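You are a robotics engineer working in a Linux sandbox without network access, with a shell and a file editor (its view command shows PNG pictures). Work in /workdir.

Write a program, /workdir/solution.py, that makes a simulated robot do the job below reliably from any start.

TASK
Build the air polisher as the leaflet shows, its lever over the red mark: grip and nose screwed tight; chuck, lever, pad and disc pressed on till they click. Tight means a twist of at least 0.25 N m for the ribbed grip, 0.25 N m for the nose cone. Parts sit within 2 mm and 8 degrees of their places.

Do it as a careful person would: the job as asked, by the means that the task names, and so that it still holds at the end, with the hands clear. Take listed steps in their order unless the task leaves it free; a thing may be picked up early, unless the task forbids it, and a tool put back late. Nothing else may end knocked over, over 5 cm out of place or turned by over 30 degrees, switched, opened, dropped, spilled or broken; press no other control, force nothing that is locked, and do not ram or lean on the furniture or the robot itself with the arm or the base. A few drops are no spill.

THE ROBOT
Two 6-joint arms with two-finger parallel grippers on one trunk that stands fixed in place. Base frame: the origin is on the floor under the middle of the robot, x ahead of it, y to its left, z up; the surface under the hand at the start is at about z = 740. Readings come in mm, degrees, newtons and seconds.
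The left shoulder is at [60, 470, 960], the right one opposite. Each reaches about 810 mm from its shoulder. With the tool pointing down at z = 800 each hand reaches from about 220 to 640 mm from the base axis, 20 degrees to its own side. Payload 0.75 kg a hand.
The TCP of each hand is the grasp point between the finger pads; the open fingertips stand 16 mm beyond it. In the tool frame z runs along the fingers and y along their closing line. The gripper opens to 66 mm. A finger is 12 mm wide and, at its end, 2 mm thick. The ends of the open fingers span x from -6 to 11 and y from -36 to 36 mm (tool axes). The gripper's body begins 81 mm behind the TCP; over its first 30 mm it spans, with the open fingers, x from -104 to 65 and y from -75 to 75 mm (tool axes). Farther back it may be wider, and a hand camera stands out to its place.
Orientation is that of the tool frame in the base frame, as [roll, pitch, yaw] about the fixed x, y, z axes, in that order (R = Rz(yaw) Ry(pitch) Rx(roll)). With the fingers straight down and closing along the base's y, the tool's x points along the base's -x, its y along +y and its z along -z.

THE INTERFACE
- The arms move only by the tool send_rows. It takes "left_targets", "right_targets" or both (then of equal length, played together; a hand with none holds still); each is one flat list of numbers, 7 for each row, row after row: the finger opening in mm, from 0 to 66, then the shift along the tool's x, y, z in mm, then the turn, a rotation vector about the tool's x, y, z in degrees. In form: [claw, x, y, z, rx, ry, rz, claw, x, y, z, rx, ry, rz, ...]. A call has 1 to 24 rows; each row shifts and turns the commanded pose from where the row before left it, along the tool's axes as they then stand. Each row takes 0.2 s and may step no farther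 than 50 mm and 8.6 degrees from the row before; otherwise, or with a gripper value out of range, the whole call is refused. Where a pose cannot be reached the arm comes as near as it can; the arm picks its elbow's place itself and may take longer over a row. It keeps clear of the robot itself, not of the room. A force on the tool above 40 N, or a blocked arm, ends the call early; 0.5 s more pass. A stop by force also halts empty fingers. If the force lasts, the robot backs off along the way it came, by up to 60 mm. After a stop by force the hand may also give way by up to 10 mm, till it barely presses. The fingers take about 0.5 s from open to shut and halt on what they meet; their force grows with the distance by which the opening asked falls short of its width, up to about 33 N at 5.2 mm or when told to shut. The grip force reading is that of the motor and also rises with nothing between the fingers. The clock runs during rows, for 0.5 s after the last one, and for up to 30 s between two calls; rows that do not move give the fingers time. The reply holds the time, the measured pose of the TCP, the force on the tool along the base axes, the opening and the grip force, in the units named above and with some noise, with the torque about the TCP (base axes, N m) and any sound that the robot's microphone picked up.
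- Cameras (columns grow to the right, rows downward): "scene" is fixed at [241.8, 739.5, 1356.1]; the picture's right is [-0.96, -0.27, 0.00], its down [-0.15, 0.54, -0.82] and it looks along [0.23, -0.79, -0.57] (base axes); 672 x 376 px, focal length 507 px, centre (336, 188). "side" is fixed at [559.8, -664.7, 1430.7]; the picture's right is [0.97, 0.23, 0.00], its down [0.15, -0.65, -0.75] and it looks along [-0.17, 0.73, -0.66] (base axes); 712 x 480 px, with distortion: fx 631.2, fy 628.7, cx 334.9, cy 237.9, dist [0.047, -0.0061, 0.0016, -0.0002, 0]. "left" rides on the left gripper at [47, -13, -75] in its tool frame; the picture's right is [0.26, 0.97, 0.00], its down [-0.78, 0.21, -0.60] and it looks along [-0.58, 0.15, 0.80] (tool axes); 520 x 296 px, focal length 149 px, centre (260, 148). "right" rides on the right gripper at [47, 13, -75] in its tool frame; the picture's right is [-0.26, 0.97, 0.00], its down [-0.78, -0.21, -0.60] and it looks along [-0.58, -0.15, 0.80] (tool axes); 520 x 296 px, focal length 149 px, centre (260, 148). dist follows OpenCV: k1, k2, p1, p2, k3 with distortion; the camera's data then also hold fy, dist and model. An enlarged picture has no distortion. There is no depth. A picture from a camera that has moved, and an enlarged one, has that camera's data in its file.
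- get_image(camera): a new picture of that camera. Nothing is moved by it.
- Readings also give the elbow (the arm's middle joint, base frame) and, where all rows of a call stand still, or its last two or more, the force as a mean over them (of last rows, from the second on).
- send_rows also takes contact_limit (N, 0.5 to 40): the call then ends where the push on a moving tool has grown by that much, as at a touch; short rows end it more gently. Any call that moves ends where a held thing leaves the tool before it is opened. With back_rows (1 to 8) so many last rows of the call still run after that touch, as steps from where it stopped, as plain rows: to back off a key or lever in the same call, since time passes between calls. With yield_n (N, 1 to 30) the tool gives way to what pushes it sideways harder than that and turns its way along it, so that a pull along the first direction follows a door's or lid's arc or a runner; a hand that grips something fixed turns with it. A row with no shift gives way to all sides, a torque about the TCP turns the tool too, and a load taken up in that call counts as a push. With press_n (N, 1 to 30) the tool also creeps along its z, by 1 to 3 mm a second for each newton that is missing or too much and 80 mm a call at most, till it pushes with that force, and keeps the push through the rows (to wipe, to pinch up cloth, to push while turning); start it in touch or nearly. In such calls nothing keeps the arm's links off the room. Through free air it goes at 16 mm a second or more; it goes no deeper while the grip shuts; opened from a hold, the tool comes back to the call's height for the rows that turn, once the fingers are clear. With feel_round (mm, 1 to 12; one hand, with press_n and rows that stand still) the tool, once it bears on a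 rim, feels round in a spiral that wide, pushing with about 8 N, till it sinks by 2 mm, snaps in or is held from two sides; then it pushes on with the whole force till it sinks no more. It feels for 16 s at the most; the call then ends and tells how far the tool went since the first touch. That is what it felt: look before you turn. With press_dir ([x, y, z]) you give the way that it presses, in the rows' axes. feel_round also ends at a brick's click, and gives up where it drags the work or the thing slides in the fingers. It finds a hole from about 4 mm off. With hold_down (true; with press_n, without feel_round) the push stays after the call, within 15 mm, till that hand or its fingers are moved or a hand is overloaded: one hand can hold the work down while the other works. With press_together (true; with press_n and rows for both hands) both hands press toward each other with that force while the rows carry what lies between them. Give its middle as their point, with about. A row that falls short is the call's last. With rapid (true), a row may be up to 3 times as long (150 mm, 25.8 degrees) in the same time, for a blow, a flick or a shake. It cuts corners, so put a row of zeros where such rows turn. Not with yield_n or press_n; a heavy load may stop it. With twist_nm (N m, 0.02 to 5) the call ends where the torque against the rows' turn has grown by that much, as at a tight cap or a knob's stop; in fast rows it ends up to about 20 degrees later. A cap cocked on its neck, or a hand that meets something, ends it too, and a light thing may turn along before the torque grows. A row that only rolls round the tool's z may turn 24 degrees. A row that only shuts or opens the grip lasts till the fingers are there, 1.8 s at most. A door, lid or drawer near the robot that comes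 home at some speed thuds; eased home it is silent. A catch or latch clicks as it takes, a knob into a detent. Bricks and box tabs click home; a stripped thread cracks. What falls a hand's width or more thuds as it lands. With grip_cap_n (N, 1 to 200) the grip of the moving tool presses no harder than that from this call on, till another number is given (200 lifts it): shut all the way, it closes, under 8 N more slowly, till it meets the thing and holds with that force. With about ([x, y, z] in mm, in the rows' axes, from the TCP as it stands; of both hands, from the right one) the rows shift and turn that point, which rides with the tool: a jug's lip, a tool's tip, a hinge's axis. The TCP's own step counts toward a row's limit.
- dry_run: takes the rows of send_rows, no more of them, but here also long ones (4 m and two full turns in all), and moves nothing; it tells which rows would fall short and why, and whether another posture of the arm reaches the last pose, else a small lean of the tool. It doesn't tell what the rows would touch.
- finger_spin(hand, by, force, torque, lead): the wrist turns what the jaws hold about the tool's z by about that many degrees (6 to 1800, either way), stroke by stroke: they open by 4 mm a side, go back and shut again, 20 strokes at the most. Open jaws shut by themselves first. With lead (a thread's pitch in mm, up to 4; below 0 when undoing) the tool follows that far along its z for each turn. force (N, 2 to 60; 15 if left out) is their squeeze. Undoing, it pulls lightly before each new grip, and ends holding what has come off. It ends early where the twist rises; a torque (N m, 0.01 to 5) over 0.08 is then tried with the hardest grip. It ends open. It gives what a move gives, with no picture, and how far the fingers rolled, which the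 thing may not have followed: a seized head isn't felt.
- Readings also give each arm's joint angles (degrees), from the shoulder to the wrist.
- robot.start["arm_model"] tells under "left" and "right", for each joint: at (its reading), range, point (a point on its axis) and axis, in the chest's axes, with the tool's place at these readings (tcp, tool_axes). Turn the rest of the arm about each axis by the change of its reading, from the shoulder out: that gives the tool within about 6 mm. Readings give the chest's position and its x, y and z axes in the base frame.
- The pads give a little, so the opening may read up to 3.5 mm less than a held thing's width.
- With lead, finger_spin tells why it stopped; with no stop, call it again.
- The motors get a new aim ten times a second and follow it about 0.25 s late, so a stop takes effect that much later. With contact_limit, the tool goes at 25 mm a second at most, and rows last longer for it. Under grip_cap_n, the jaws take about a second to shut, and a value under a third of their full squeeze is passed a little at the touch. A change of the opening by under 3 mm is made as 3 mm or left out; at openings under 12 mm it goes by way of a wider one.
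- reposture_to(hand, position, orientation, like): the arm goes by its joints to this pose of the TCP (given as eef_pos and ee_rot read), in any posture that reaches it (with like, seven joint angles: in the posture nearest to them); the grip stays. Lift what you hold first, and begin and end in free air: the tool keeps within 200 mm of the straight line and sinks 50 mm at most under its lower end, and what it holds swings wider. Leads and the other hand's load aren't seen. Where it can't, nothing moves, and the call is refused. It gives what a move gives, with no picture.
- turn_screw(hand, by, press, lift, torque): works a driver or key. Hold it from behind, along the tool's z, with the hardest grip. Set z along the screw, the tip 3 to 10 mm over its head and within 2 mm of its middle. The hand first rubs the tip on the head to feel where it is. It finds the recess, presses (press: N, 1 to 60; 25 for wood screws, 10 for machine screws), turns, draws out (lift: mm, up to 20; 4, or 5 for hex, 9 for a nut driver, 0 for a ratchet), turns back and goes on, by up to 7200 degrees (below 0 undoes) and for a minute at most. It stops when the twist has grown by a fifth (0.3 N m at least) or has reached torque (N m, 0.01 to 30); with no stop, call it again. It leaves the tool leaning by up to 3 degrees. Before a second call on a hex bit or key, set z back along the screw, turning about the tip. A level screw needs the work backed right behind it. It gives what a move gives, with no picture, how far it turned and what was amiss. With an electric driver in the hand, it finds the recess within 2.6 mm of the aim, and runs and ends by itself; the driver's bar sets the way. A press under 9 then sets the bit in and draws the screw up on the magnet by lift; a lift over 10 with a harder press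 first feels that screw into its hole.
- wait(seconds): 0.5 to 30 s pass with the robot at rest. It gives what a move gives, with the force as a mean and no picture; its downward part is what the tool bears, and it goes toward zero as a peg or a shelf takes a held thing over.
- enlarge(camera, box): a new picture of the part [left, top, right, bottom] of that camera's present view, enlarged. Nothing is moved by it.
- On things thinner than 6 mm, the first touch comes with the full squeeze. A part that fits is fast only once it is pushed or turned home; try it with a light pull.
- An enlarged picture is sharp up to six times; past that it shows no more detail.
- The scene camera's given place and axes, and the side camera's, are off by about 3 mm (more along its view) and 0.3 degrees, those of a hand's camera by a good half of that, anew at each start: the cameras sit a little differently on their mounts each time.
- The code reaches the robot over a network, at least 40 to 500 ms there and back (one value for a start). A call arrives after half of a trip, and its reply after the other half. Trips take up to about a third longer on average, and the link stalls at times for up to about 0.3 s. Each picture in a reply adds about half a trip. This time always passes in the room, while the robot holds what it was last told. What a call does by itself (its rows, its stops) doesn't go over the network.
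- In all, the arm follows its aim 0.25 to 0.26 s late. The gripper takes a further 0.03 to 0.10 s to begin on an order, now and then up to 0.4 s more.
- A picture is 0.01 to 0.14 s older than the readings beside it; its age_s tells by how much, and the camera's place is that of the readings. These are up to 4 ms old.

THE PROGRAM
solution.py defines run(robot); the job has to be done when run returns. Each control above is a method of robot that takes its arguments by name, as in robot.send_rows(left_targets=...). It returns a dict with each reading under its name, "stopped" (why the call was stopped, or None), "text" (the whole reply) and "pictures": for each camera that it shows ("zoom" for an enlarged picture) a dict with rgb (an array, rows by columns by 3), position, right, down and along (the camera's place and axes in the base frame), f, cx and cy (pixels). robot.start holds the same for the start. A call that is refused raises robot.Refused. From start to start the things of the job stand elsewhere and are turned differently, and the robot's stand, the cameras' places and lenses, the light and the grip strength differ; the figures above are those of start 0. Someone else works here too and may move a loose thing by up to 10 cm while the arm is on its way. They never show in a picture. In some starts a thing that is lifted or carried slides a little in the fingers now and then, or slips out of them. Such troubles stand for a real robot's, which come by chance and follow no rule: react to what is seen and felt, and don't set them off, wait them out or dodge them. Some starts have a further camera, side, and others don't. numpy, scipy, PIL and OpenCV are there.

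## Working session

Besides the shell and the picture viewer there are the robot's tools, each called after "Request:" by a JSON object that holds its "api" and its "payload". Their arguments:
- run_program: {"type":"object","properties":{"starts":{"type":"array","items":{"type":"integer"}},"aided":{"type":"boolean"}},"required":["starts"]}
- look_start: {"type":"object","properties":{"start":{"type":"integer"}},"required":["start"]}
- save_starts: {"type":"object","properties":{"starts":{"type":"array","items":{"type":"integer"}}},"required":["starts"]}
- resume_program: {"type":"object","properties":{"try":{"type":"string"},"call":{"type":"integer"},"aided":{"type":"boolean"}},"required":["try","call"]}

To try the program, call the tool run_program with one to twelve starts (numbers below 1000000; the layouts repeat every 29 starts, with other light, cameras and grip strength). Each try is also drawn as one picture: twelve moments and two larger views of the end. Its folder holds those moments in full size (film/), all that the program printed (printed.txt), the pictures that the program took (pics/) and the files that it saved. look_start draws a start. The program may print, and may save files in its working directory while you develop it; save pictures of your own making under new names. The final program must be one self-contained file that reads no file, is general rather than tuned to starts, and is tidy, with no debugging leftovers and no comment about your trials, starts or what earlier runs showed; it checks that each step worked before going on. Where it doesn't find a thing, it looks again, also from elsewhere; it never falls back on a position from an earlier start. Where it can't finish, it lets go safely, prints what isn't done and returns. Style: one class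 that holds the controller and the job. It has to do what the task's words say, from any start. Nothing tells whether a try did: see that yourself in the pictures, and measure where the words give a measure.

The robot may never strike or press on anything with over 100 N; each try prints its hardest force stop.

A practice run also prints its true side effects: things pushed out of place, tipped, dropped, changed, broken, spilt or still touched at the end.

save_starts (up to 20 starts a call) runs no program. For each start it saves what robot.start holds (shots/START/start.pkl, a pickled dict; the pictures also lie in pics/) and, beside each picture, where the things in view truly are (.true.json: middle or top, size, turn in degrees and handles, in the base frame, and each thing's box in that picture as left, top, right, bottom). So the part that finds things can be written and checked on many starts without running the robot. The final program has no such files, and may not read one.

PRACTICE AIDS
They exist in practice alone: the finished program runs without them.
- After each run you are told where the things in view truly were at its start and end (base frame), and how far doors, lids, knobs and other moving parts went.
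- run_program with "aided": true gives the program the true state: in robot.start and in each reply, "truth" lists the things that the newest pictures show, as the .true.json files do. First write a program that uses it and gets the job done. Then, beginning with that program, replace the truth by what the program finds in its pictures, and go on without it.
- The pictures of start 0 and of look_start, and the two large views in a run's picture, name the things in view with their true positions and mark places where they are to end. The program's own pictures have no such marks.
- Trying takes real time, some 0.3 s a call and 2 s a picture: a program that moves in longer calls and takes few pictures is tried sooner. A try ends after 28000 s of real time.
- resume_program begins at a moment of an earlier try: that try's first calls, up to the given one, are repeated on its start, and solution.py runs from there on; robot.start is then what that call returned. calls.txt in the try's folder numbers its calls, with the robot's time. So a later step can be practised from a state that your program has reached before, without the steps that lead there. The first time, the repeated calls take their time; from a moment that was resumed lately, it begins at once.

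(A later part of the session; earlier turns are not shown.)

View /workdir/dev/leaf.png

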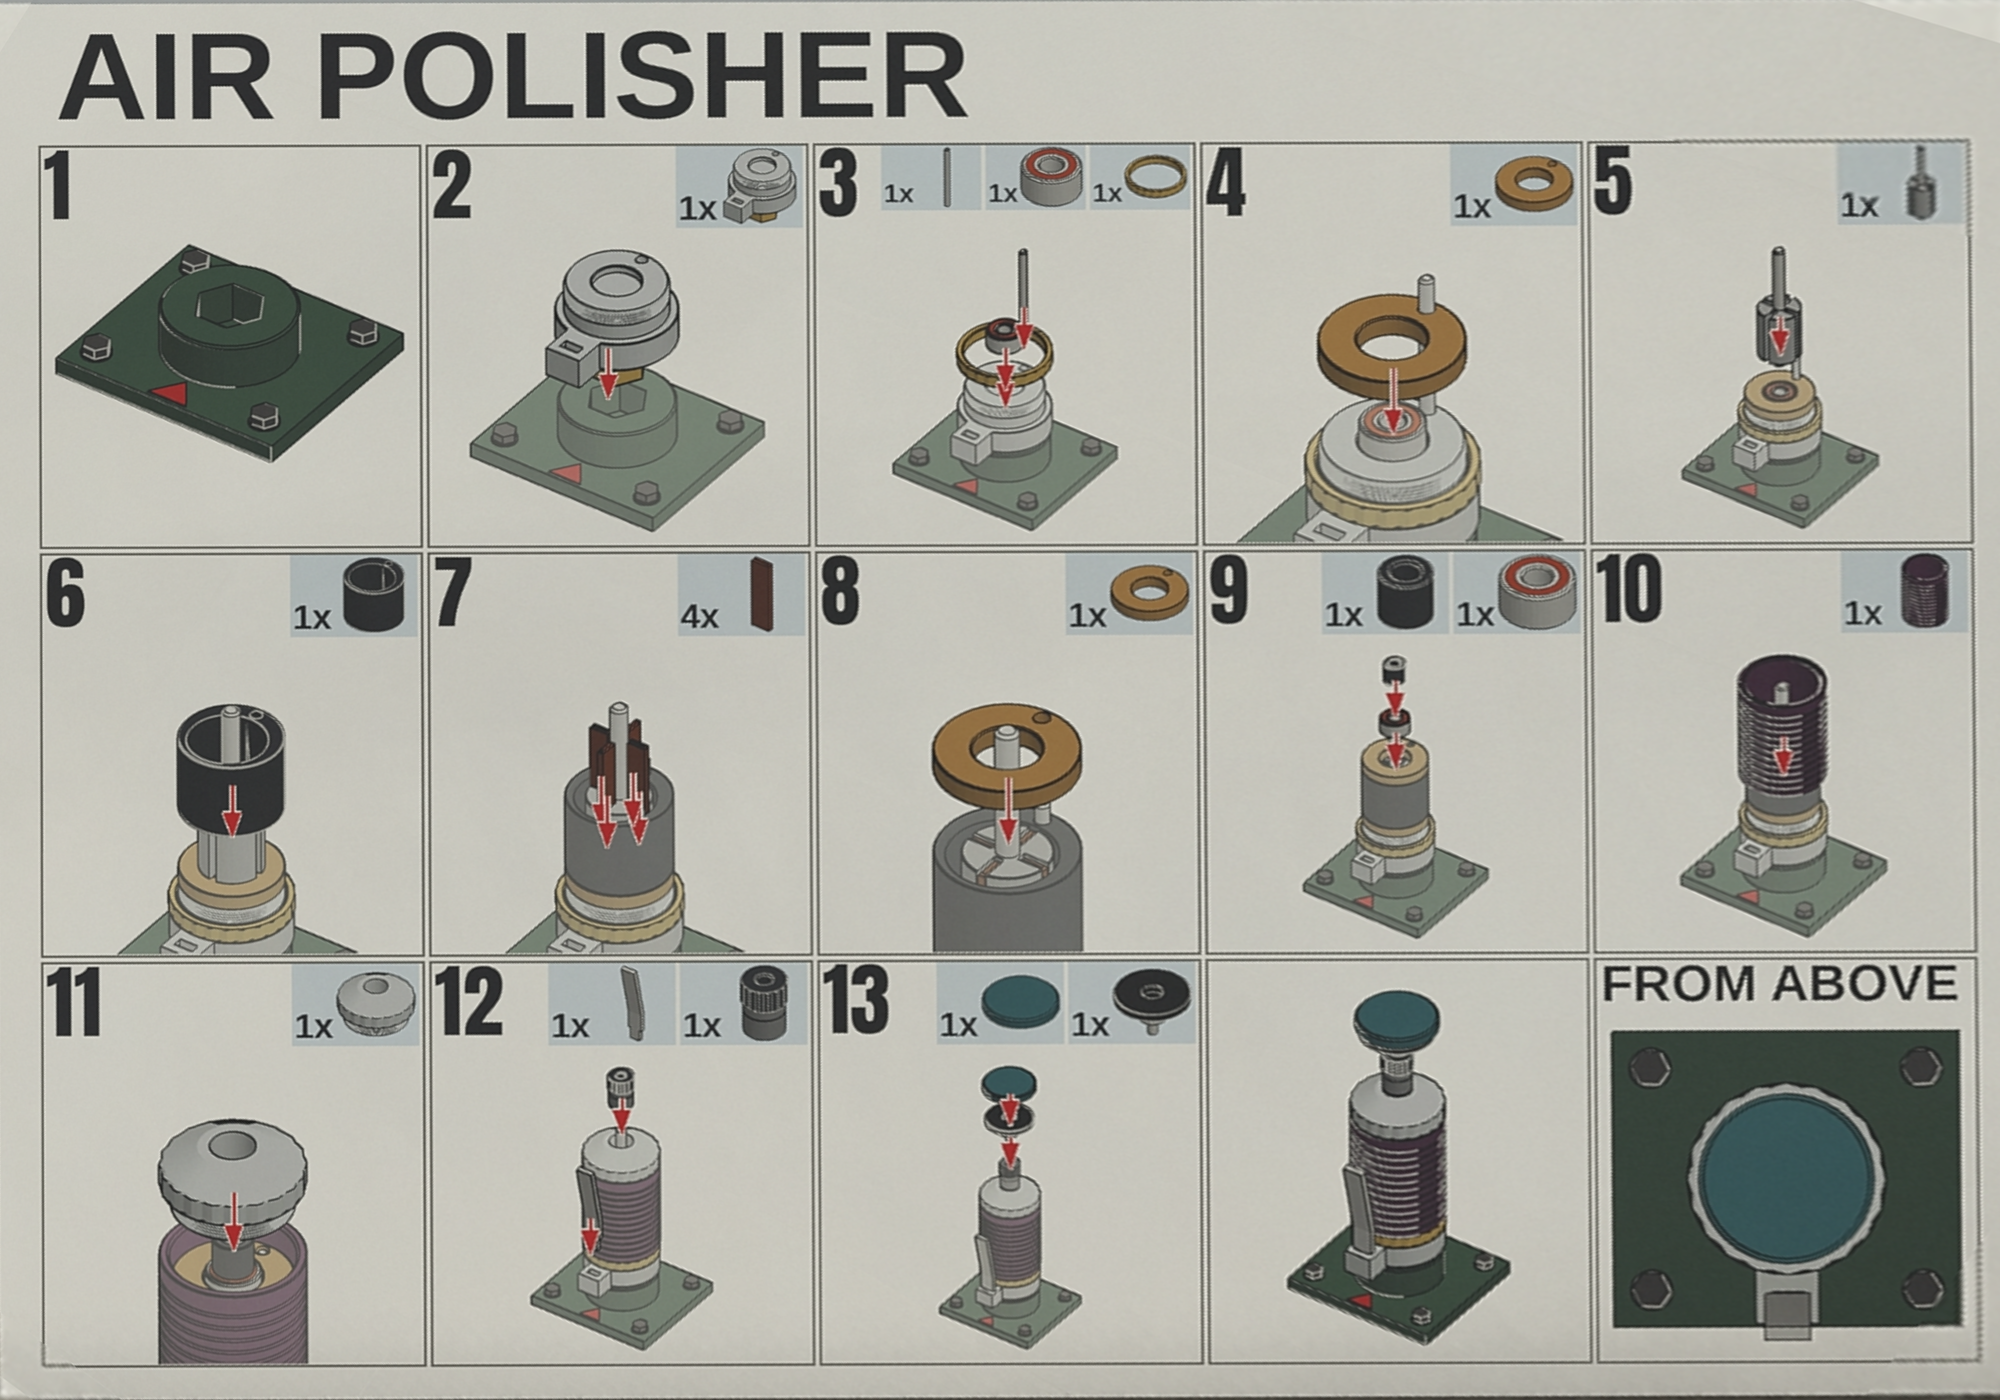

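Request:
{"api": "run_program", "payload": {"starts": [1,2,3,4,5,6,7,8,9,10,11,12]}}

```text
start 1: the program ran to its end; ended at 2123 s after 1619 calls; force stops 0; side effects: none; picture: runs/030_start1/film.png
truly, at the start (base frame, mm): tail head middle [423.0, -149.0, 771.0], turned -81.0 degrees; exhaust ring middle [440.0, -288.0, 760.0], turned -81.0 degrees; locating pin middle [528.0, 123.0, 779.0], turned -81.0 degrees; ball bearing middle [367.0, 156.0, 762.0], turned -81.0 degrees; end plate middle [358.0, 230.0, 760.0], turned -81.0 degrees; ball bearing middle [421.0, 165.0, 762.0], turned -81.0 degrees; end plate middle [431.0, 241.0, 760.0], turned -81.0 degrees; motor cylinder middle [506.0, 253.0, 776.0], turned -81.0 degrees; rotor middle [516.0, 179.0, 796.0], turned -81.0 degrees; vane middle [376.0, 99.0, 765.0], turned -81.0 degrees; vane middle [412.0, 105.0, 765.0], turned -81.0 degrees; vane middle [447.0, 110.0, 765.0], turned -81.0 degrees; vane middle [483.0, 116.0, 765.0], turned -81.0 degrees; shaft spacer middle [466.0, 172.0, 764.0], turned -81.0 degrees; ribbed grip middle [589.0, -260.0, 794.0], turned -81.0 degrees; nose cone middle [511.0, -175.0, 771.0], turned -81.0 degrees
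truly, at the end (base frame, mm): tail head middle [487.0, 0.0, 776.0], turned -90.0 degrees; exhaust ring middle [495.0, 0.0, 791.0], turned -42.0 degrees; locating pin middle [514.0, -1.0, 824.0], turned -107.0 degrees; ball bearing middle [495.0, 0.0, 805.0], turned -95.0 degrees; end plate middle [495.0, 0.0, 807.0], turned -92.0 degrees; ball bearing middle [495.0, 0.0, 857.0], turned -88.0 degrees; end plate middle [495.0, 0.0, 855.0], turned -95.0 degrees; motor cylinder middle [495.0, 0.0, 831.0], turned -92.0 degrees; rotor middle [495.0, -1.0, 851.0], turned -95.0 degrees; vane middle [485.0, 0.0, 831.0], turned -5.0 degrees; vane middle [494.0, -11.0, 831.0], turned 85.0 degrees; vane middle [505.0, -2.0, 831.0], turned 175.0 degrees; vane middle [496.0, 11.0, 831.0], turned -95.0 degrees; shaft spacer middle [495.0, -1.0, 871.0], turned -100.0 degrees; ribbed grip middle [495.0, 0.0, 833.0], turned 45.0 degrees; nose cone middle [511.0, -176.0, 771.0], turned -81.0 degrees
rotor: the rotor does not go onto the lower bearing
rotor: the rotor does not go onto the lower bearing
upper bearing: the upper bearing is not where it was seen
grip: the grip is not where it was seen
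grip: the grip is not where it was seen
grip: the grip is not to be seen
grip: the grip is not where it was seen
grip: the grip is not to be seen
FAILED in grip Traceback (most recent call last):
  File "solution.py", line 1664, in run
    stage(); job.done.append(name)
    ~~~~~^^
  File "solution.py", line 1596, in <lambda>
    stages.append((name, lambda name=name: (self.mount_vane if "vane" in name else self.mount)(name)))
                                           ~~~~~~~~~~~~~~~~~~~~~~~~~~~~~~~~~~~~~~~~~~~~~~~~~~~^^^^^^
  File "solution.py", line 1438, in mount
    raise Trouble(f"the {name} does not sit in its place")
<run_path>.Trouble: the grip does not sit in its place

done ['spacer'] calls 1619 real 4139

start 2: the program ran to its end; ended at 2556 s after 1414 calls; force stops 0; side effects: none; picture: runs/030_start2/film.png
truly, at the start (base frame, mm): tail head middle [457.0, -143.0, 771.0], turned -102.0 degrees; exhaust ring middle [423.0, -279.0, 760.0], turned -102.0 degrees; locating pin middle [600.0, 126.0, 779.0], turned -93.0 degrees; ball bearing middle [448.0, 191.0, 762.0], turned -93.0 degrees; end plate middle [454.0, 265.0, 760.0], turned -93.0 degrees; ball bearing middle [502.0, 188.0, 762.0], turned -93.0 degrees; end plate middle [528.0, 261.0, 760.0], turned -93.0 degrees; motor cylinder middle [603.0, 258.0, 776.0], turned -93.0 degrees; rotor middle [598.0, 184.0, 796.0], turned -93.0 degrees; vane middle [446.0, 133.0, 765.0], turned -93.0 degrees; vane middle [482.0, 131.0, 765.0], turned -93.0 degrees; vane middle [518.0, 130.0, 765.0], turned -93.0 degrees; vane middle [554.0, 128.0, 765.0], turned -93.0 degrees; shaft spacer middle [548.0, 186.0, 764.0], turned -93.0 degrees; ribbed grip middle [573.0, -307.0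, 794.0], turned -102.0 degrees; nose cone middle [530.0, -200.0, 771.0], turned -102.0 degrees
truly, at the end (base frame, mm): tail head middle [487.0, 0.0, 776.0], turned -92.0 degrees; exhaust ring middle [495.0, 0.0, 791.0], turned -113.0 degrees; locating pin middle [515.0, -1.0, 824.0], turned -128.0 degrees; ball bearing middle [495.0, 0.0, 805.0], turned -136.0 degrees; end plate middle [495.0, 0.0, 807.0], turned -92.0 degrees; ball bearing middle [495.0, 0.0, 857.0], turned -114.0 degrees; end plate middle [495.0, 0.0, 855.0], turned -92.0 degrees; motor cylinder middle [495.0, 0.0, 831.0], turned -92.0 degrees; rotor middle [495.0, -1.0, 851.0], turned -91.0 degrees; vane middle [484.0, 0.0, 831.0], turned -1.0 degrees; vane middle [494.0, -11.0, 831.0], turned 87.0 degrees; vane middle [505.0, -1.0, 831.0], turned 178.0 degrees; vane middle [495.0, 10.0, 831.0], turned -92.0 degrees; shaft spacer middle [495.0, 0.0, 871.0], turned -114.0 degrees; ribbed grip middle [495.0, 0.0, 833.0], turned -95.0 degrees; nose cone middle [495.0, 0.0, 875.0], turned -103.0 degrees
done ['withdraw'] calls 1414 real 5637

start 3: the program ran to its end; ended at 672 s after 545 calls; force stops 0; side effects: dg vane0 is still touched; picture: runs/030_start3/film.png
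truly, at the start (base frame, mm): tail head middle [419.0, -134.0, 771.0], turned -116.0 degrees; exhaust ring middle [354.0, -258.0, 760.0], turned -116.0 degrees; locating pin middle [599.0, 193.0, 779.0], turned -66.0 degrees; ball bearing middle [435.0, 184.0, 762.0], turned -66.0 degrees; end plate middle [407.0, 253.0, 760.0], turned -66.0 degrees; ball bearing middle [485.0, 206.0, 762.0], turned -66.0 degrees; end plate middle [475.0, 283.0, 760.0], turned -66.0 degrees; motor cylinder middle [545.0, 313.0, 776.0], turned -66.0 degrees; rotor middle [573.0, 245.0, 796.0], turned -66.0 degrees; vane middle [458.0, 131.0, 765.0], turned -66.0 degrees; vane middle [491.0, 146.0, 765.0], turned -66.0 degrees; vane middle [524.0, 160.0, 765.0], turned -66.0 degrees; vane middle [557.0, 175.0, 765.0], turned -66.0 degrees; shaft spacer middle [527.0, 225.0, 764.0], turned -66.0 degrees; ribbed grip middle [492.0, -321.0, 794.0], turned -116.0 degrees; nose cone middle [477.0, -206.0, 771.0], turned -116.0 degrees
truly, at the end (base frame, mm): tail head middle [488.0, 0.0, 776.0], turned -90.0 degrees; exhaust ring middle [496.0, 0.0, 791.0], turned -44.0 degrees; locating pin middle [515.0, -1.0, 824.0], turned -120.0 degrees; ball bearing middle [495.0, -1.0, 805.0], turned -70.0 degrees; end plate middle [495.0, 0.0, 807.0], turned -90.0 degrees; ball bearing middle [485.0, 206.0, 762.0], turned -66.0 degrees; end plate middle [475.0, 282.0, 760.0], turned -66.0 degrees; motor cylinder middle [496.0, -2.0, 831.0], turned -89.0 degrees; rotor middle [496.0, -1.0, 851.0], turned -110.0 degrees; vane middle [488.0, 7.0, 876.0], turned -45.0 degrees; vane middle [492.0, 145.0, 765.0], turned -66.0 degrees; vane middle [524.0, 160.0, 765.0], turned -66.0 degrees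; vane middle [557.0, 174.0, 765.0], turned -66.0 degrees; shaft spacer middle [527.0, 224.0, 764.0], turned -66.0 degrees; ribbed grip middle [492.0, -321.0, 794.0], turned -116.0 degrees; nose cone middle [476.0, -207.0, 771.0], turned -116.0 degrees
vane 1: the vane 1 does not go onto the rotor
FAILED in vane 1 
                      ~~~~~~~~~~~~~^^^^^^^^^^^^^^^^^^^^^^^^^^^^^^^^^^^^^^^^^^^^^^^^^^^
    u, s, vh = gufunc(a, signature=signature)
               ~~~~~~^^^^^^^^^^^^^^^^^^^^^^^^
    raise LinAlgError("SVD did not converge")
numpy.linalg.LinAlgError: SVD did not converge

done ['cylinder'] calls 545 real 997

start 4: the program ran to its end; ended at 220 s after 150 calls; force stops 0; side effects: none; picture: runs/030_start4/film.png
truly, at the start (base frame, mm): tail head middle [446.0, -184.0, 771.0], turned -60.0 degrees; exhaust ring middle [512.0, -308.0, 760.0], turned -60.0 degrees; locating pin middle [617.0, 144.0, 779.0], turned -77.0 degrees; ball bearing middle [454.0, 167.0, 762.0], turned -77.0 degrees; end plate middle [439.0, 240.0, 760.0], turned -77.0 degrees; ball bearing middle [506.0, 179.0, 762.0], turned -77.0 degrees; end plate middle [511.0, 256.0, 760.0], turned -77.0 degrees; motor cylinder middle [586.0, 273.0, 776.0], turned -77.0 degrees; rotor middle [600.0, 200.0, 796.0], turned -77.0 degrees; vane middle [466.0, 110.0, 765.0], turned -77.0 degrees; vane middle [502.0, 118.0, 765.0], turned -77.0 degrees; vane middle [537.0, 126.0, 765.0], turned -77.0 degrees; vane middle [572.0, 134.0, 765.0], turned -77.0 degrees; shaft spacer middle [551.0, 189.0, 764.0], turned -77.0 degrees; ribbed grip middle [642.0, -228.0, 794.0], turned -60.0 degrees; nose cone middle [538.0, -177.0, 771.0], turned -60.0 degrees
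truly, at the end (base frame, mm): tail head middle [446.0, -193.0, 773.0], turned -56.0 degrees; exhaust ring middle [512.0, -308.0, 760.0], turned -60.0 degrees; locating pin middle [617.0, 144.0, 779.0], turned -77.0 degrees; ball bearing middle [454.0, 167.0, 762.0], turned -77.0 degrees; end plate middle [439.0, 240.0, 760.0], turned -77.0 degrees; ball bearing middle [506.0, 179.0, 762.0], turned -77.0 degrees; end plate middle [511.0, 256.0, 760.0], turned -77.0 degrees; motor cylinder middle [586.0, 273.0, 776.0], turned -77.0 degrees; rotor middle [600.0, 200.0, 796.0], turned -77.0 degrees; vane middle [466.0, 110.0, 765.0], turned -77.0 degrees; vane middle [502.0, 118.0, 765.0], turned -77.0 degrees; vane middle [537.0, 126.0, 765.0], turned -77.0 degrees; vane middle [572.0, 134.0, 765.0], turned -77.0 degrees; shaft spacer middle [551.0, 189.0, 764.0], turned -77.0 degrees; ribbed grip middle [642.0, -228.0, 794.0], turned -60.0 degrees; nose cone middle [538.0, -177.0, 771.0], turned -60.0 degrees
tail: stopped in row 6 (right hand): the held thing left the tool; the commanded pose is now the measured one
tail: the tail is not to be seen
tail: the tail is not to be seen
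tail: the tail is not to be seen
tail: the tail is not to be seen
tail: the tail is not to be seen
FAILED in tail Traceback (most recent call last):
  File "solution.py", line 1664, in run
    stage(); job.done.append(name)
    ~~~~~^^
  File "solution.py", line 1596, in <lambda>
    stages.append((name, lambda name=name: (self.mount_vane if "vane" in name else self.mount)(name)))
                                           ~~~~~~~~~~~~~~~~~~~~~~~~~~~~~~~~~~~~~~~~~~~~~~~~~~~^^^^^^
  File "solution.py", line 1438, in mount
    raise Trouble(f"the {name} does not sit in its place")
<run_path>.Trouble: the tail does not sit in its place

done ['survey'] calls 150 real 196

start 5: the program ran to its end; ended at 2394 s after 1362 calls; force stops 0; side effects: none; picture: runs/030_start5/film.png
truly, at the start (base frame, mm): tail head middle [447.0, -115.0, 771.0], turned -96.0 degrees; exhaust ring middle [427.0, -253.0, 760.0], turned -96.0 degrees; locating pin middle [537.0, 87.0, 779.0], turned -117.0 degrees; ball bearing middle [427.0, 209.0, 762.0], turned -117.0 degrees; end plate middle [463.0, 274.0, 760.0], turned -117.0 degrees; ball bearing middle [475.0, 185.0, 762.0], turned -117.0 degrees; end plate middle [529.0, 240.0, 760.0], turned -117.0 degrees; motor cylinder middle [596.0, 205.0, 776.0], turned -117.0 degrees; rotor middle [560.0, 141.0, 796.0], turned -117.0 degrees; vane middle [401.0, 158.0, 765.0], turned -117.0 degrees; vane middle [433.0, 141.0, 765.0], turned -117.0 degrees; vane middle [465.0, 125.0, 765.0], turned -117.0 degrees; vane middle [497.0, 108.0, 765.0], turned -117.0 degrees; shaft spacer middle [516.0, 164.0, 764.0], turned -117.0 degrees; ribbed grip middle [579.0, -266.0, 794.0], turned -96.0 degrees; nose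 cone middle [525.0, -164.0, 771.0], turned -96.0 degrees
truly, at the end (base frame, mm): tail head middle [487.0, 0.0, 776.0], turned -90.0 degrees; exhaust ring middle [495.0, 0.0, 791.0], turned -82.0 degrees; locating pin middle [515.0, 0.0, 824.0], turned -113.0 degrees; ball bearing middle [495.0, 0.0, 805.0], turned -142.0 degrees; end plate middle [495.0, 0.0, 807.0], turned -91.0 degrees; ball bearing middle [494.0, 0.0, 857.0], turned -130.0 degrees; end plate middle [495.0, 0.0, 855.0], turned -91.0 degrees; motor cylinder middle [495.0, 0.0, 831.0], turned -92.0 degrees; rotor middle [495.0, 0.0, 851.0], turned -2.0 degrees; vane middle [495.0, -12.0, 831.0], turned 88.0 degrees; vane middle [505.0, -1.0, 831.0], turned 178.0 degrees; vane middle [495.0, 12.0, 831.0], turned -92.0 degrees; vane middle [485.0, 0.0, 831.0], turned -2.0 degrees; shaft spacer middle [494.0, -1.0, 871.0], turned -131.0 degrees; ribbed grip middle [495.0, 0.0, 833.0], turned -85.0 degrees; nose cone middle [495.0, 0.0, 875.0], turned -89.0 degrees
done ['withdraw'] calls 1362 real 5030

start 6: the program ran to its end; ended at 1656 s after 1182 calls; force stops 1, the hardest at 40 N; side effects: none; picture: runs/030_start6/film.png
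truly, at the start (base frame, mm): tail head middle [431.0, -137.0, 771.0], turned -70.0 degrees; exhaust ring middle [474.0, -270.0, 760.0], turned -70.0 degrees; locating pin middle [596.0, 161.0, 779.0], turned -82.0 degrees; ball bearing middle [436.0, 197.0, 762.0], turned -82.0 degrees; end plate middle [428.0, 271.0, 760.0], turned -82.0 degrees; ball bearing middle [489.0, 205.0, 762.0], turned -82.0 degrees; end plate middle [501.0, 281.0, 760.0], turned -82.0 degrees; motor cylinder middle [576.0, 291.0, 776.0], turned -82.0 degrees; rotor middle [584.0, 218.0, 796.0], turned -82.0 degrees; vane middle [443.0, 140.0, 765.0], turned -82.0 degrees; vane middle [479.0, 145.0, 765.0], turned -82.0 degrees; vane middle [515.0, 150.0, 765.0], turned -82.0 degrees; vane middle [550.0, 154.0, 765.0], turned -82.0 degrees; shaft spacer middle [535.0, 211.0, 764.0], turned -82.0 degrees; ribbed grip middle [615.0, -215.0, 794.0], turned -70.0 degrees; nose cone middle [523.0, -146.0, 771.0], turned -70.0 degrees
truly, at the end (base frame, mm): tail head middle [487.0, 0.0, 776.0], turned -90.0 degrees; exhaust ring middle [495.0, 0.0, 791.0], turned -52.0 degrees; locating pin middle [514.0, 0.0, 824.0], turned -103.0 degrees; ball bearing middle [495.0, 0.0, 805.0], turned -88.0 degrees; end plate middle [495.0, 0.0, 807.0], turned -90.0 degrees; ball bearing middle [494.0, 0.0, 857.0], turned -99.0 degrees; end plate middle [494.0, 0.0, 855.0], turned -91.0 degrees; motor cylinder middle [494.0, 0.0, 831.0], turned -91.0 degrees; rotor middle [494.0, 0.0, 851.0], turned -90.0 degrees; vane middle [483.0, -1.0, 831.0], turned 1.0 degrees; vane middle [495.0, -11.0, 831.0], turned 90.0 degrees; vane middle [505.0, 0.0, 831.0], turned 180.0 degrees; vane middle [494.0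, 12.0, 831.0], turned -90.0 degrees; shaft spacer middle [494.0, 0.0, 871.0], turned -110.0 degrees; ribbed grip middle [495.0, 0.0, 833.0], turned -64.0 degrees; nose cone middle [495.0, 0.0, 875.0], turned -67.0 degrees
lever: stopped in row 5 (right hand): the force on the tool passed its limit at 40 N (the readings are from after the stop); the commanded pose is now the measured one
lever: stopped in row 8 (right hand): the held thing left the tool; the commanded pose is now the measured one
lever: the lever is not where it was seen
lever: the lever is not where it was seen
lever: the lever is not where it was seen
lever: the lever is not where it was seen
FAILED in lever Traceback (most recent call last):
  File "solution.py", line 1664, in run
    stage(); job.done.append(name)
    ~~~~~^^
  File "solution.py", line 1596, in <lambda>
    stages.append((name, lambda name=name: (self.mount_vane if "vane" in name else self.mount)(name)))
                                           ~~~~~~~~~~~~~~~~~~~~~~~~~~~~~~~~~~~~~~~~~~~~~~~~~~~^^^^^^
  File "solution.py", line 1438, in mount
    raise Trouble(f"the {name} does not sit in its place")
<run_path>.Trouble: the lever does not sit in its place

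done ['nose'] calls 1182 real 4186

start 7: the program ran to its end; ended at 988 s after 840 calls; force stops 0; side effects: dg tail is still touched; picture: runs/030_start7/film.png
truly, at the start (base frame, mm): tail head middle [413.0, -180.0, 771.0], turned -69.0 degrees; exhaust ring middle [459.0, -312.0, 760.0], turned -69.0 degrees; locating pin middle [566.0, 154.0, 779.0], turned -67.0 degrees; ball bearing middle [402.0, 149.0, 762.0], turned -67.0 degrees; end plate middle [375.0, 218.0, 760.0], turned -67.0 degrees; ball bearing middle [451.0, 169.0, 762.0], turned -67.0 degrees; end plate middle [443.0, 246.0, 760.0], turned -67.0 degrees; motor cylinder middle [513.0, 275.0, 776.0], turned -67.0 degrees; rotor middle [540.0, 206.0, 796.0], turned -67.0 degrees; vane middle [424.0, 95.0, 765.0], turned -67.0 degrees; vane middle [457.0, 109.0, 765.0], turned -67.0 degrees; vane middle [490.0, 123.0, 765.0], turned -67.0 degrees; vane middle [524.0, 137.0, 765.0], turned -67.0 degrees; shaft spacer middle [494.0, 187.0, 764.0], turned -67.0 degrees; ribbed grip middle [600.0, -254.0, 794.0], turned -69.0 degrees; nose cone middle [505.0, -187.0, 771.0], turned -69.0 degrees
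truly, at the end (base frame, mm): tail head middle [459.0, -6.0, 802.0], turned -90.0 degrees; exhaust ring middle [459.0, -312.0, 760.0], turned -69.0 degrees; locating pin middle [566.0, 154.0, 779.0], turned -67.0 degrees; ball bearing middle [402.0, 149.0, 762.0], turned -67.0 degrees; end plate middle [375.0, 218.0, 760.0], turned -67.0 degrees; ball bearing middle [451.0, 169.0, 762.0], turned -67.0 degrees; end plate middle [443.0, 246.0, 760.0], turned -67.0 degrees; motor cylinder middle [513.0, 275.0, 776.0], turned -67.0 degrees; rotor middle [540.0, 206.0, 796.0], turned -67.0 degrees; vane middle [424.0, 95.0, 765.0], turned -67.0 degrees; vane middle [457.0, 109.0, 765.0], turned -67.0 degrees; vane middle [490.0, 123.0, 765.0], turned -67.0 degrees; vane middle [524.0, 137.0, 765.0], turned -67.0 degrees; shaft spacer middle [494.0, 187.0, 764.0], turned -67.0 degrees; ribbed grip middle [600.0, -254.0, 794.0], turned -69.0 degrees; nose cone middle [505.0, -187.0, 771.0], turned -69.0 degrees
tail: the tail does not go onto the fixture
tail: the tail does not go onto the fixture
tail: the tail does not go onto the fixture
tail: the tail does not go onto the fixture
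tail: the tail does not go onto the fixture
tail: the tail does not go onto the fixture
FAILED in tail Traceback (most recent call last):
  File "solution.py", line 1664, in run
    stage(); job.done.append(name)
    ~~~~~^^
  File "solution.py", line 1596, in <lambda>
    stages.append((name, lambda name=name: (self.mount_vane if "vane" in name else self.mount)(name)))
                                           ~~~~~~~~~~~~~~~~~~~~~~~~~~~~~~~~~~~~~~~~~~~~~~~~~~~^^^^^^
  File "solution.py", line 1438, in mount
    raise Trouble(f"the {name} does not sit in its place")
<run_path>.Trouble: the tail does not sit in its place

done ['survey'] calls 840 real 885

start 8: the program ran to its end; ended at 1936 s after 1335 calls; force stops 0; side effects: none; picture: runs/030_start8/film.png
truly, at the start (base frame, mm): tail head middle [456.0, -173.0, 771.0], turned -71.0 degrees; exhaust ring middle [496.0, -307.0, 760.0], turned -71.0 degrees; locating pin middle [511.0, 142.0, 779.0], turned -64.0 degrees; ball bearing middle [347.0, 127.0, 762.0], turned -64.0 degrees; end plate middle [316.0, 194.0, 760.0], turned -64.0 degrees; ball bearing middle [396.0, 151.0, 762.0], turned -64.0 degrees; end plate middle [383.0, 227.0, 760.0], turned -64.0 degrees; motor cylinder middle [451.0, 260.0, 776.0], turned -64.0 degrees; rotor middle [482.0, 193.0, 796.0], turned -64.0 degrees; vane middle [373.0, 75.0, 765.0], turned -64.0 degrees; vane middle [405.0, 91.0, 765.0], turned -64.0 degrees; vane middle [437.0, 106.0, 765.0], turned -64.0 degrees; vane middle [470.0, 122.0, 765.0], turned -64.0 degrees; shaft spacer middle [437.0, 171.0, 764.0], turned -64.0 degrees; ribbed grip middle [639.0, -254.0, 794.0], turned -71.0 degrees; nose cone middle [548.0, -184.0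, 771.0], turned -71.0 degrees
truly, at the end (base frame, mm): tail head middle [488.0, 0.0, 776.0], turned -90.0 degrees; exhaust ring middle [496.0, 0.0, 791.0], turned -46.0 degrees; locating pin middle [514.0, 0.0, 824.0], turned -114.0 degrees; ball bearing middle [495.0, 0.0, 805.0], turned -65.0 degrees; end plate middle [495.0, 0.0, 807.0], turned -90.0 degrees; ball bearing middle [495.0, 0.0, 857.0], turned -52.0 degrees; end plate middle [495.0, 0.0, 855.0], turned -89.0 degrees; motor cylinder middle [495.0, 0.0, 831.0], turned -88.0 degrees; rotor middle [494.0, 0.0, 851.0], turned -1.0 degrees; vane middle [484.0, 0.0, 831.0], turned -2.0 degrees; vane middle [494.0, -12.0, 831.0], turned 88.0 degrees; vane middle [504.0, -1.0, 831.0], turned 178.0 degrees; vane middle [495.0, 11.0, 831.0], turned -92.0 degrees; shaft spacer middle [495.0, 0.0, 871.0], turned -51.0 degrees; ribbed grip middle [495.0, 0.0, 833.0], turned -59.0 degrees; nose cone middle [495.0, 0.0, 875.0], turned -60.0 degrees
done ['withdraw'] calls 1335 real 4112

start 9: the program ran to its end; ended at 896 s after 629 calls; force stops 0; side effects: none; picture: runs/030_start9/film.png
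truly, at the start (base frame, mm): tail head middle [387.0, -117.0, 771.0], turned -83.0 degrees; exhaust ring middle [400.0, -256.0, 760.0], turned -83.0 degrees; locating pin middle [491.0, 131.0, 779.0], turned -92.0 degrees; ball bearing middle [339.0, 194.0, 762.0], turned -92.0 degrees; end plate middle [343.0, 268.0, 760.0], turned -92.0 degrees; ball bearing middle [393.0, 192.0, 762.0], turned -92.0 degrees; end plate middle [417.0, 266.0, 760.0], turned -92.0 degrees; motor cylinder middle [493.0, 263.0, 776.0], turned -92.0 degrees; rotor middle [489.0, 189.0, 796.0], turned -92.0 degrees; vane middle [337.0, 136.0, 765.0], turned -92.0 degrees; vane middle [373.0, 135.0, 765.0], turned -92.0 degrees; vane middle [409.0, 134.0, 765.0], turned -92.0 degrees; vane middle [445.0, 133.0, 765.0], turned -92.0 degrees; shaft spacer middle [439.0, 191.0, 764.0], turned -92.0 degrees; ribbed grip middle [550.0, -233.0, 794.0], turned -83.0 degrees; nose cone middle [475.0, -146.0, 771.0], turned -83.0 degrees
truly, at the end (base frame, mm): tail head middle [487.0, 0.0, 776.0], turned -91.0 degrees; exhaust ring middle [495.0, 1.0, 791.0], turned -41.0 degrees; locating pin middle [515.0, 0.0, 824.0], turned -116.0 degrees; ball bearing middle [495.0, 0.0, 805.0], turned -26.0 degrees; end plate middle [495.0, 0.0, 807.0], turned -90.0 degrees; ball bearing middle [393.0, 193.0, 762.0], turned -92.0 degrees; end plate middle [418.0, 266.0, 760.0], turned -92.0 degrees; motor cylinder middle [495.0, 1.0, 831.0], turned -91.0 degrees; rotor middle [495.0, 0.0, 851.0], turned -47.0 degrees; vane middle [485.0, -10.0, 831.0], turned 49.0 degrees; vane middle [503.0, -8.0, 831.0], turned 136.0 degrees; vane middle [504.0, 8.0, 831.0], turned -132.0 degrees; vane middle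 [487.0, 8.0, 831.0], turned -46.0 degrees; shaft spacer middle [439.0, 191.0, 764.0], turned -92.0 degrees; ribbed grip middle [550.0, -233.0, 794.0], turned -83.0 degrees; nose cone middle [475.0, -146.0, 771.0], turned -83.0 degrees
FAILED in rotor turn ile "solution.py", line 1595, in <lambda>
    stages.append(("rotor turn", lambda: self.turn_rotor(yaw_of(world(self.things["tail"])), np.pi / 2, 4 * DEG)))
                                         ~~~~~~~~~~~~~~~^^^^^^^^^^^^^^^^^^^^^^^^^^^^^^^^^^^^^^^^^^^^^^^^^^^^^^^^
  File "solution.py", line 1571, in turn_rotor
    self.close_on(arm, plan, inverse(world(rotor)) @ grasp)
    ~~~~~~~~~~~~~^^^^^^^^^^^^^^^^^^^^^^^^^^^^^^^^^^^^^^^^^^
  File "solution.py", line 1233, in close_on
    raise Trouble(f"the {plan.name} is not where it was seen")
<run_path>.Trouble: the rotor is not where it was seen

done ['vane 4'] calls 629 real 1147

start 10: the program ran to its end; ended at 1116 s after 840 calls; force stops 0; side effects: dg tail is still touched; picture: runs/030_start10/film.png
truly, at the start (base frame, mm): tail head middle [368.0, -113.0, 771.0], turned -125.0 degrees; exhaust ring middle [285.0, -226.0, 760.0], turned -125.0 degrees; locating pin middle [638.0, 130.0, 779.0], turned -91.0 degrees; ball bearing middle [486.0, 192.0, 762.0], turned -91.0 degrees; end plate middle [490.0, 266.0, 760.0], turned -91.0 degrees; ball bearing middle [540.0, 191.0, 762.0], turned -91.0 degrees; end plate middle [564.0, 264.0, 760.0], turned -91.0 degrees; motor cylinder middle [640.0, 262.0, 776.0], turned -91.0 degrees; rotor middle [636.0, 188.0, 796.0], turned -91.0 degrees; vane middle [484.0, 134.0, 765.0], turned -91.0 degrees; vane middle [520.0, 133.0, 765.0], turned -91.0 degrees; vane middle [556.0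, 132.0, 765.0], turned -91.0 degrees; vane middle [592.0, 131.0, 765.0], turned -91.0 degrees; shaft spacer middle [586.0, 190.0, 764.0], turned -91.0 degrees; ribbed grip middle [412.0, -309.0, 794.0], turned -125.0 degrees; nose cone middle [414.0, -194.0, 771.0], turned -125.0 degrees
truly, at the end (base frame, mm): tail head middle [477.0, 23.0, 801.0], turned -89.0 degrees; exhaust ring middle [284.0, -227.0, 760.0], turned -124.0 degrees; locating pin middle [638.0, 130.0, 779.0], turned -91.0 degrees; ball bearing middle [486.0, 192.0, 762.0], turned -91.0 degrees; end plate middle [490.0, 266.0, 760.0], turned -91.0 degrees; ball bearing middle [540.0, 191.0, 762.0], turned -91.0 degrees; end plate middle [564.0, 264.0, 760.0], turned -91.0 degrees; motor cylinder middle [640.0, 262.0, 776.0], turned -91.0 degrees; rotor middle [636.0, 188.0, 796.0], turned -91.0 degrees; vane middle [484.0, 134.0, 765.0], turned -91.0 degrees; vane middle [520.0, 133.0, 765.0], turned -91.0 degrees; vane middle [556.0, 132.0, 765.0], turned -91.0 degrees; vane middle [592.0, 131.0, 765.0], turned -91.0 degrees; shaft spacer middle [586.0, 190.0, 764.0], turned -91.0 degrees; ribbed grip middle [412.0, -310.0, 794.0], turned -124.0 degrees; nose cone middle [413.0, -194.0, 771.0], turned -124.0 degrees
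tail: the tail does not go onto the fixture
tail: the tail does not go onto the fixture
tail: the tail does not go onto the fixture
tail: the tail does not go onto the fixture
tail: the tail does not go onto the fixture
tail: the tail does not go onto the fixture
FAILED in tail Traceback (most recent call last):
  File "solution.py", line 1664, in run
    stage(); job.done.append(name)
    ~~~~~^^
  File "solution.py", line 1596, in <lambda>
    stages.append((name, lambda name=name: (self.mount_vane if "vane" in name else self.mount)(name)))
                                           ~~~~~~~~~~~~~~~~~~~~~~~~~~~~~~~~~~~~~~~~~~~~~~~~~~~^^^^^^
  File "solution.py", line 1438, in mount
    raise Trouble(f"the {name} does not sit in its place")
<run_path>.Trouble: the tail does not sit in its place

done ['survey'] calls 840 real 1003

start 11: the program ran to its end; ended at 499 s after 416 calls; force stops 0; side effects: none; picture: runs/030_start11/film.png
truly, at the start (base frame, mm): tail head middle [465.0, -116.0, 771.0], turned -107.0 degrees; exhaust ring middle [419.0, -248.0, 760.0], turned -107.0 degrees; locating pin middle [475.0, 121.0, 779.0], turned -111.0 degrees; ball bearing middle [353.0, 231.0, 762.0], turned -111.0 degrees; end plate middle [382.0, 300.0, 760.0], turned -111.0 degrees; ball bearing middle [403.0, 212.0, 762.0], turned -111.0 degrees; end plate middle [451.0, 273.0, 760.0], turned -111.0 degrees; motor cylinder middle [522.0, 245.0, 776.0], turned -111.0 degrees; rotor middle [493.0, 177.0, 796.0], turned -111.0 degrees; vane middle [332.0, 177.0, 765.0], turned -111.0 degrees; vane middle [365.0, 164.0, 765.0], turned -111.0 degrees; vane middle [399.0, 151.0, 765.0], turned -111.0 degrees; vane middle [432.0, 138.0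, 765.0], turned -111.0 degrees; shaft spacer middle [446.0, 195.0, 764.0], turned -111.0 degrees; ribbed grip middle [565.0, -290.0, 794.0], turned -107.0 degrees; nose cone middle [532.0, -179.0, 771.0], turned -107.0 degrees
truly, at the end (base frame, mm): tail head middle [488.0, 0.0, 776.0], turned -91.0 degrees; exhaust ring middle [496.0, 0.0, 791.0], turned -94.0 degrees; locating pin middle [515.0, 0.0, 824.0], turned -115.0 degrees; ball bearing middle [495.0, 0.0, 805.0], turned -67.0 degrees; end plate middle [495.0, 0.0, 807.0], turned -90.0 degrees; ball bearing middle [403.0, 212.0, 762.0], turned -111.0 degrees; end plate middle [451.0, 273.0, 760.0], turned -111.0 degrees; motor cylinder middle [521.0, 245.0, 776.0], turned -111.0 degrees; rotor middle [564.0, 153.0, 755.0], turned -114.0 degrees; vane middle [332.0, 177.0, 765.0], turned -111.0 degrees; vane middle [365.0, 164.0, 765.0], turned -111.0 degrees; vane middle [399.0, 151.0, 765.0], turned -111.0 degrees; vane middle [432.0, 138.0, 765.0], turned -111.0 degrees; shaft spacer middle [446.0, 195.0, 764.0], turned -111.0 degrees; ribbed grip middle [565.0, -290.0, 794.0], turned -107.0 degrees; nose cone middle [532.0, -179.0, 771.0], turned -107.0 degrees
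rotor: stopped in row 6 (left hand): the held thing left the tool; the commanded pose is now the measured one
rotor: the rotor is not to be seen
rotor: the rotor is not to be seen
rotor: the rotor is not to be seen
rotor: the rotor is not to be seen
rotor: the rotor is not to be seen
FAILED in rotor Traceback (most recent call last):
  File "solution.py", line 1664, in run
    stage(); job.done.append(name)
    ~~~~~^^
  File "solution.py", line 1596, in <lambda>
    stages.append((name, lambda name=name: (self.mount_vane if "vane" in name else self.mount)(name)))
                                           ~~~~~~~~~~~~~~~~~~~~~~~~~~~~~~~~~~~~~~~~~~~~~~~~~~~^^^^^^
  File "solution.py", line 1438, in mount
    raise Trouble(f"the {name} does not sit in its place")
<run_path>.Trouble: the rotor does not sit in its place

done ['lower plate'] calls 416 real 486

start 12: the program ran to its end; ended at 2210 s after 1424 calls; force stops 0; side effects: none; picture: runs/030_start12/film.png
truly, at the start (base frame, mm): tail head middle [366.0, -123.0, 771.0], turned -97.0 degrees; exhaust ring middle [345.0, -261.0, 760.0], turned -97.0 degrees; locating pin middle [477.0, 133.0, 779.0], turned -94.0 degrees; ball bearing middle [328.0, 203.0, 762.0], turned -94.0 degrees; end plate middle [335.0, 277.0, 760.0], turned -94.0 degrees; ball bearing middle [381.0, 199.0, 762.0], turned -94.0 degrees; end plate middle [409.0, 271.0, 760.0], turned -94.0 degrees; motor cylinder middle [485.0, 265.0, 776.0], turned -94.0 degrees; rotor middle [477.0, 191.0, 796.0], turned -94.0 degrees; vane middle [323.0, 145.0, 765.0], turned -94.0 degrees; vane middle [359.0, 142.0, 765.0], turned -94.0 degrees; vane middle [395.0, 140.0, 765.0], turned -94.0 degrees; vane middle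 [431.0, 137.0, 765.0], turned -94.0 degrees; shaft spacer middle [427.0, 195.0, 764.0], turned -94.0 degrees; ribbed grip middle [496.0, -276.0, 794.0], turned -97.0 degrees; nose cone middle [444.0, -173.0, 771.0], turned -97.0 degrees
truly, at the end (base frame, mm): tail head middle [487.0, 0.0, 776.0], turned -90.0 degrees; exhaust ring middle [495.0, 0.0, 791.0], turned -128.0 degrees; locating pin middle [515.0, 0.0, 824.0], turned -126.0 degrees; ball bearing middle [495.0, 0.0, 805.0], turned -153.0 degrees; end plate middle [495.0, 0.0, 807.0], turned -91.0 degrees; ball bearing middle [495.0, 0.0, 857.0], turned -159.0 degrees; end plate middle [495.0, 0.0, 855.0], turned -90.0 degrees; motor cylinder middle [495.0, 0.0, 831.0], turned -89.0 degrees; rotor middle [495.0, 0.0, 851.0], turned -92.0 degrees; vane middle [481.0, 0.0, 831.0], turned 3.0 degrees; vane middle [495.0, -11.0, 831.0], turned 88.0 degrees; vane middle [505.0, 0.0, 831.0], turned 178.0 degrees; vane middle [496.0, 12.0, 831.0], turned -92.0 degrees; shaft spacer middle [495.0, 0.0, 871.0], turned -119.0 degrees; ribbed grip middle [495.0, 0.0, 833.0], turned -91.0 degrees; nose cone middle [495.0, 0.0, 875.0], turned -101.0 degrees
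done ['withdraw'] calls 1424 real 4619
```

```bash
cd /workdir; ls runs/030_start2 runs/030_start2/film; for s in 2 5 8 12; do echo "-- $s"; grep -E "^==|placed (lever|chuck|pad|disc|nose|grip)|heard" runs/030_start$s/log.txt | tail -32 | grep -v "^==" | cut -c1-110 | tr '\n' ';' ; echo; done; grep "^==" runs/030_start2/log.txt | cut -c4- | tr '\n' ';'
```

```text
runs/030_start2:
calls.txt
film
film.png
log.txt
ov
pics
printed.txt
snap_chuck.pkl
snap_cylinder.pkl
snap_disc.pkl
snap_grip.pkl
snap_lever.pkl
snap_lower_bearing.pkl
snap_lower_plate.pkl
snap_nose.pkl
snap_pad.pkl
snap_pin.pkl
snap_ring.pkl
snap_rotor.pkl
snap_rotor_turn.pkl
snap_spacer.pkl
snap_survey.pkl
snap_tail.pkl
snap_upper_bearing.pkl
snap_upper_plate.pkl
snap_vane_1.pkl
snap_vane_2.pkl
snap_vane_3.pkl
snap_vane_4.pkl
snap_withdraw.pkl
solution.py

runs/030_start2/film:
00_0s.png
01_55s.png
02_137s.png
03_219s.png
04_346s.png
05_658s.png
06_814s.png
07_1115s.png
08_1373s.png
09_1690s.png
10_2306s.png
11_2556s.png
-- 2
  placed grip [ 0.01 -0.15 -0.15] [-0.02  0.22 -0.  ];  placed nose [ 0.06  0.13 -0.43] [0.03 0.06 0.  ];   #1241 heard: snap;   #1245 heard: pop;  placed lever [ 1.23  2.35 11.34] [-5.05  2.66 -3.4 ];   #1288 heard: snap;  placed chuck [-0.09 -1.68  0.2 ] [0.29 0.9  2.56];  placed pad [-0.13  0.03  2.03] [-0.25 -0.31 45.02];   #1348 heard: snap;  placed pad [-0.06 -0.1   0.87] [-0.32 -0.24 45.01];   #1404 heard: snap;  placed disc [-0.   -0.09  0.41] [  0.4    0.2  -56.38];
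-- 5
  placed grip [-0.16 -0.24 -0.14] [-0.08 -0.1   0.  ];  placed nose [-0.01 -0.02 -0.52] [ 0.03 -0.05  0.  ];   #1169 heard: snap;  placed lever [-0.19 -0.9   0.82] [-1.39 -2.17 -1.51];  placed chuck [ 0.36 -0.7   1.39] [0.06 0.39 6.38];   #1243 heard: snap;  placed chuck [ 0.24 -0.47  0.34] [-0.05  0.26  6.37];  placed pad [-0.01  0.18  2.03] [-0.1  -0.43 43.16];   #1314 heard: snap;  placed pad [-0.03 -0.1   0.85] [-0.16 -0.6  43.16];   #1352 heard: snap;  placed disc [ 0.05 -0.06  0.44] [  0.14   0.21 -13.47];
-- 8
  placed grip [ 0.03 -0.22 -0.21] [ 0.04  0.21 -0.  ];  placed nose [ 0.05  0.05 -0.47] [ 0.01  0.06 -0.  ];  placed lever [ 1.42 -0.72  0.27] [-1.17  1.47  0.69];   #1167 heard: snap;  placed lever [ 1.71 -0.88 -0.92] [0.83 1.27 0.45];  placed chuck [-0.3  -0.02  1.56] [-0.    0.29 25.92];   #1224 heard: snap;  placed chuck [-0.67 -0.24  0.05] [-0.45  0.47 25.92];  placed pad [ 0.04 -0.21  2.27] [-0.15 -0.76 20.74];   #1282 heard: snap;  placed pad [-0.06 -0.12  0.87] [-0.37 -0.61 20.74];   #1325 heard: snap;  placed disc [ 0.05 -0.05  0.39] [  0.4    0.04 -12.57];
-- 12
  placed grip [-0.1  -0.13 -0.1 ] [-0.09  0.24  0.  ];  placed nose [-0.01 -0.06 -0.42] [0.01 0.12 0.  ];   #1258 heard: snap;  placed lever [-0.07 -1.3   1.73] [-0.75 -1.59 -1.45];   #1324 heard: snap;  placed chuck [ 0.8  -0.59  0.31] [ -0.24   0.5  -61.35];  placed pad [ 0.46 -0.24  2.  ] [  0.57  -0.57 109.37];   #1383 heard: snap;  placed pad [ 0.13 -0.22  0.86] [  0.47  -0.73 109.37];   #1414 heard: snap;  placed disc [ 0.02 -0.02  0.49] [ -0.12   0.23 -95.6 ];
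survey at call 0, time 0, real 0;tail at call 11, time 21, real 42;lower bearing at call 42, time 77, real 87;ring at call 74, time 131, real 128;pin at call 117, time 202, real 196;lower plate at call 171, time 290, real 278;rotor at call 232, time 390, real 408;cylinder at call 270, time 458, real 486;vane 1 at call 323, time 551, real 575;vane 2 at call 382, time 654, real 685;vane 3 at call 464, time 797, real 873;vane 4 at call 530, time 921, real 1055;rotor turn at call 615, time 1073, real 1291;upper plate at call 639, time 1120, real 1367;upper bearing at call 688, time 1199, real 1483;spacer at call 746, time 1295, real 1764;grip at call 792, time 1374, real 1899;nose at call 953, time 1716, real 3051;lever at call 1159, time 2112, real 4413;chuck at call 1251, time 2264, real 5092;pad at call 1295, time 2344, real 5245;disc at call 1353, time 2447, real 5477;withdraw at call 1411, time 2544, real 5632;
```

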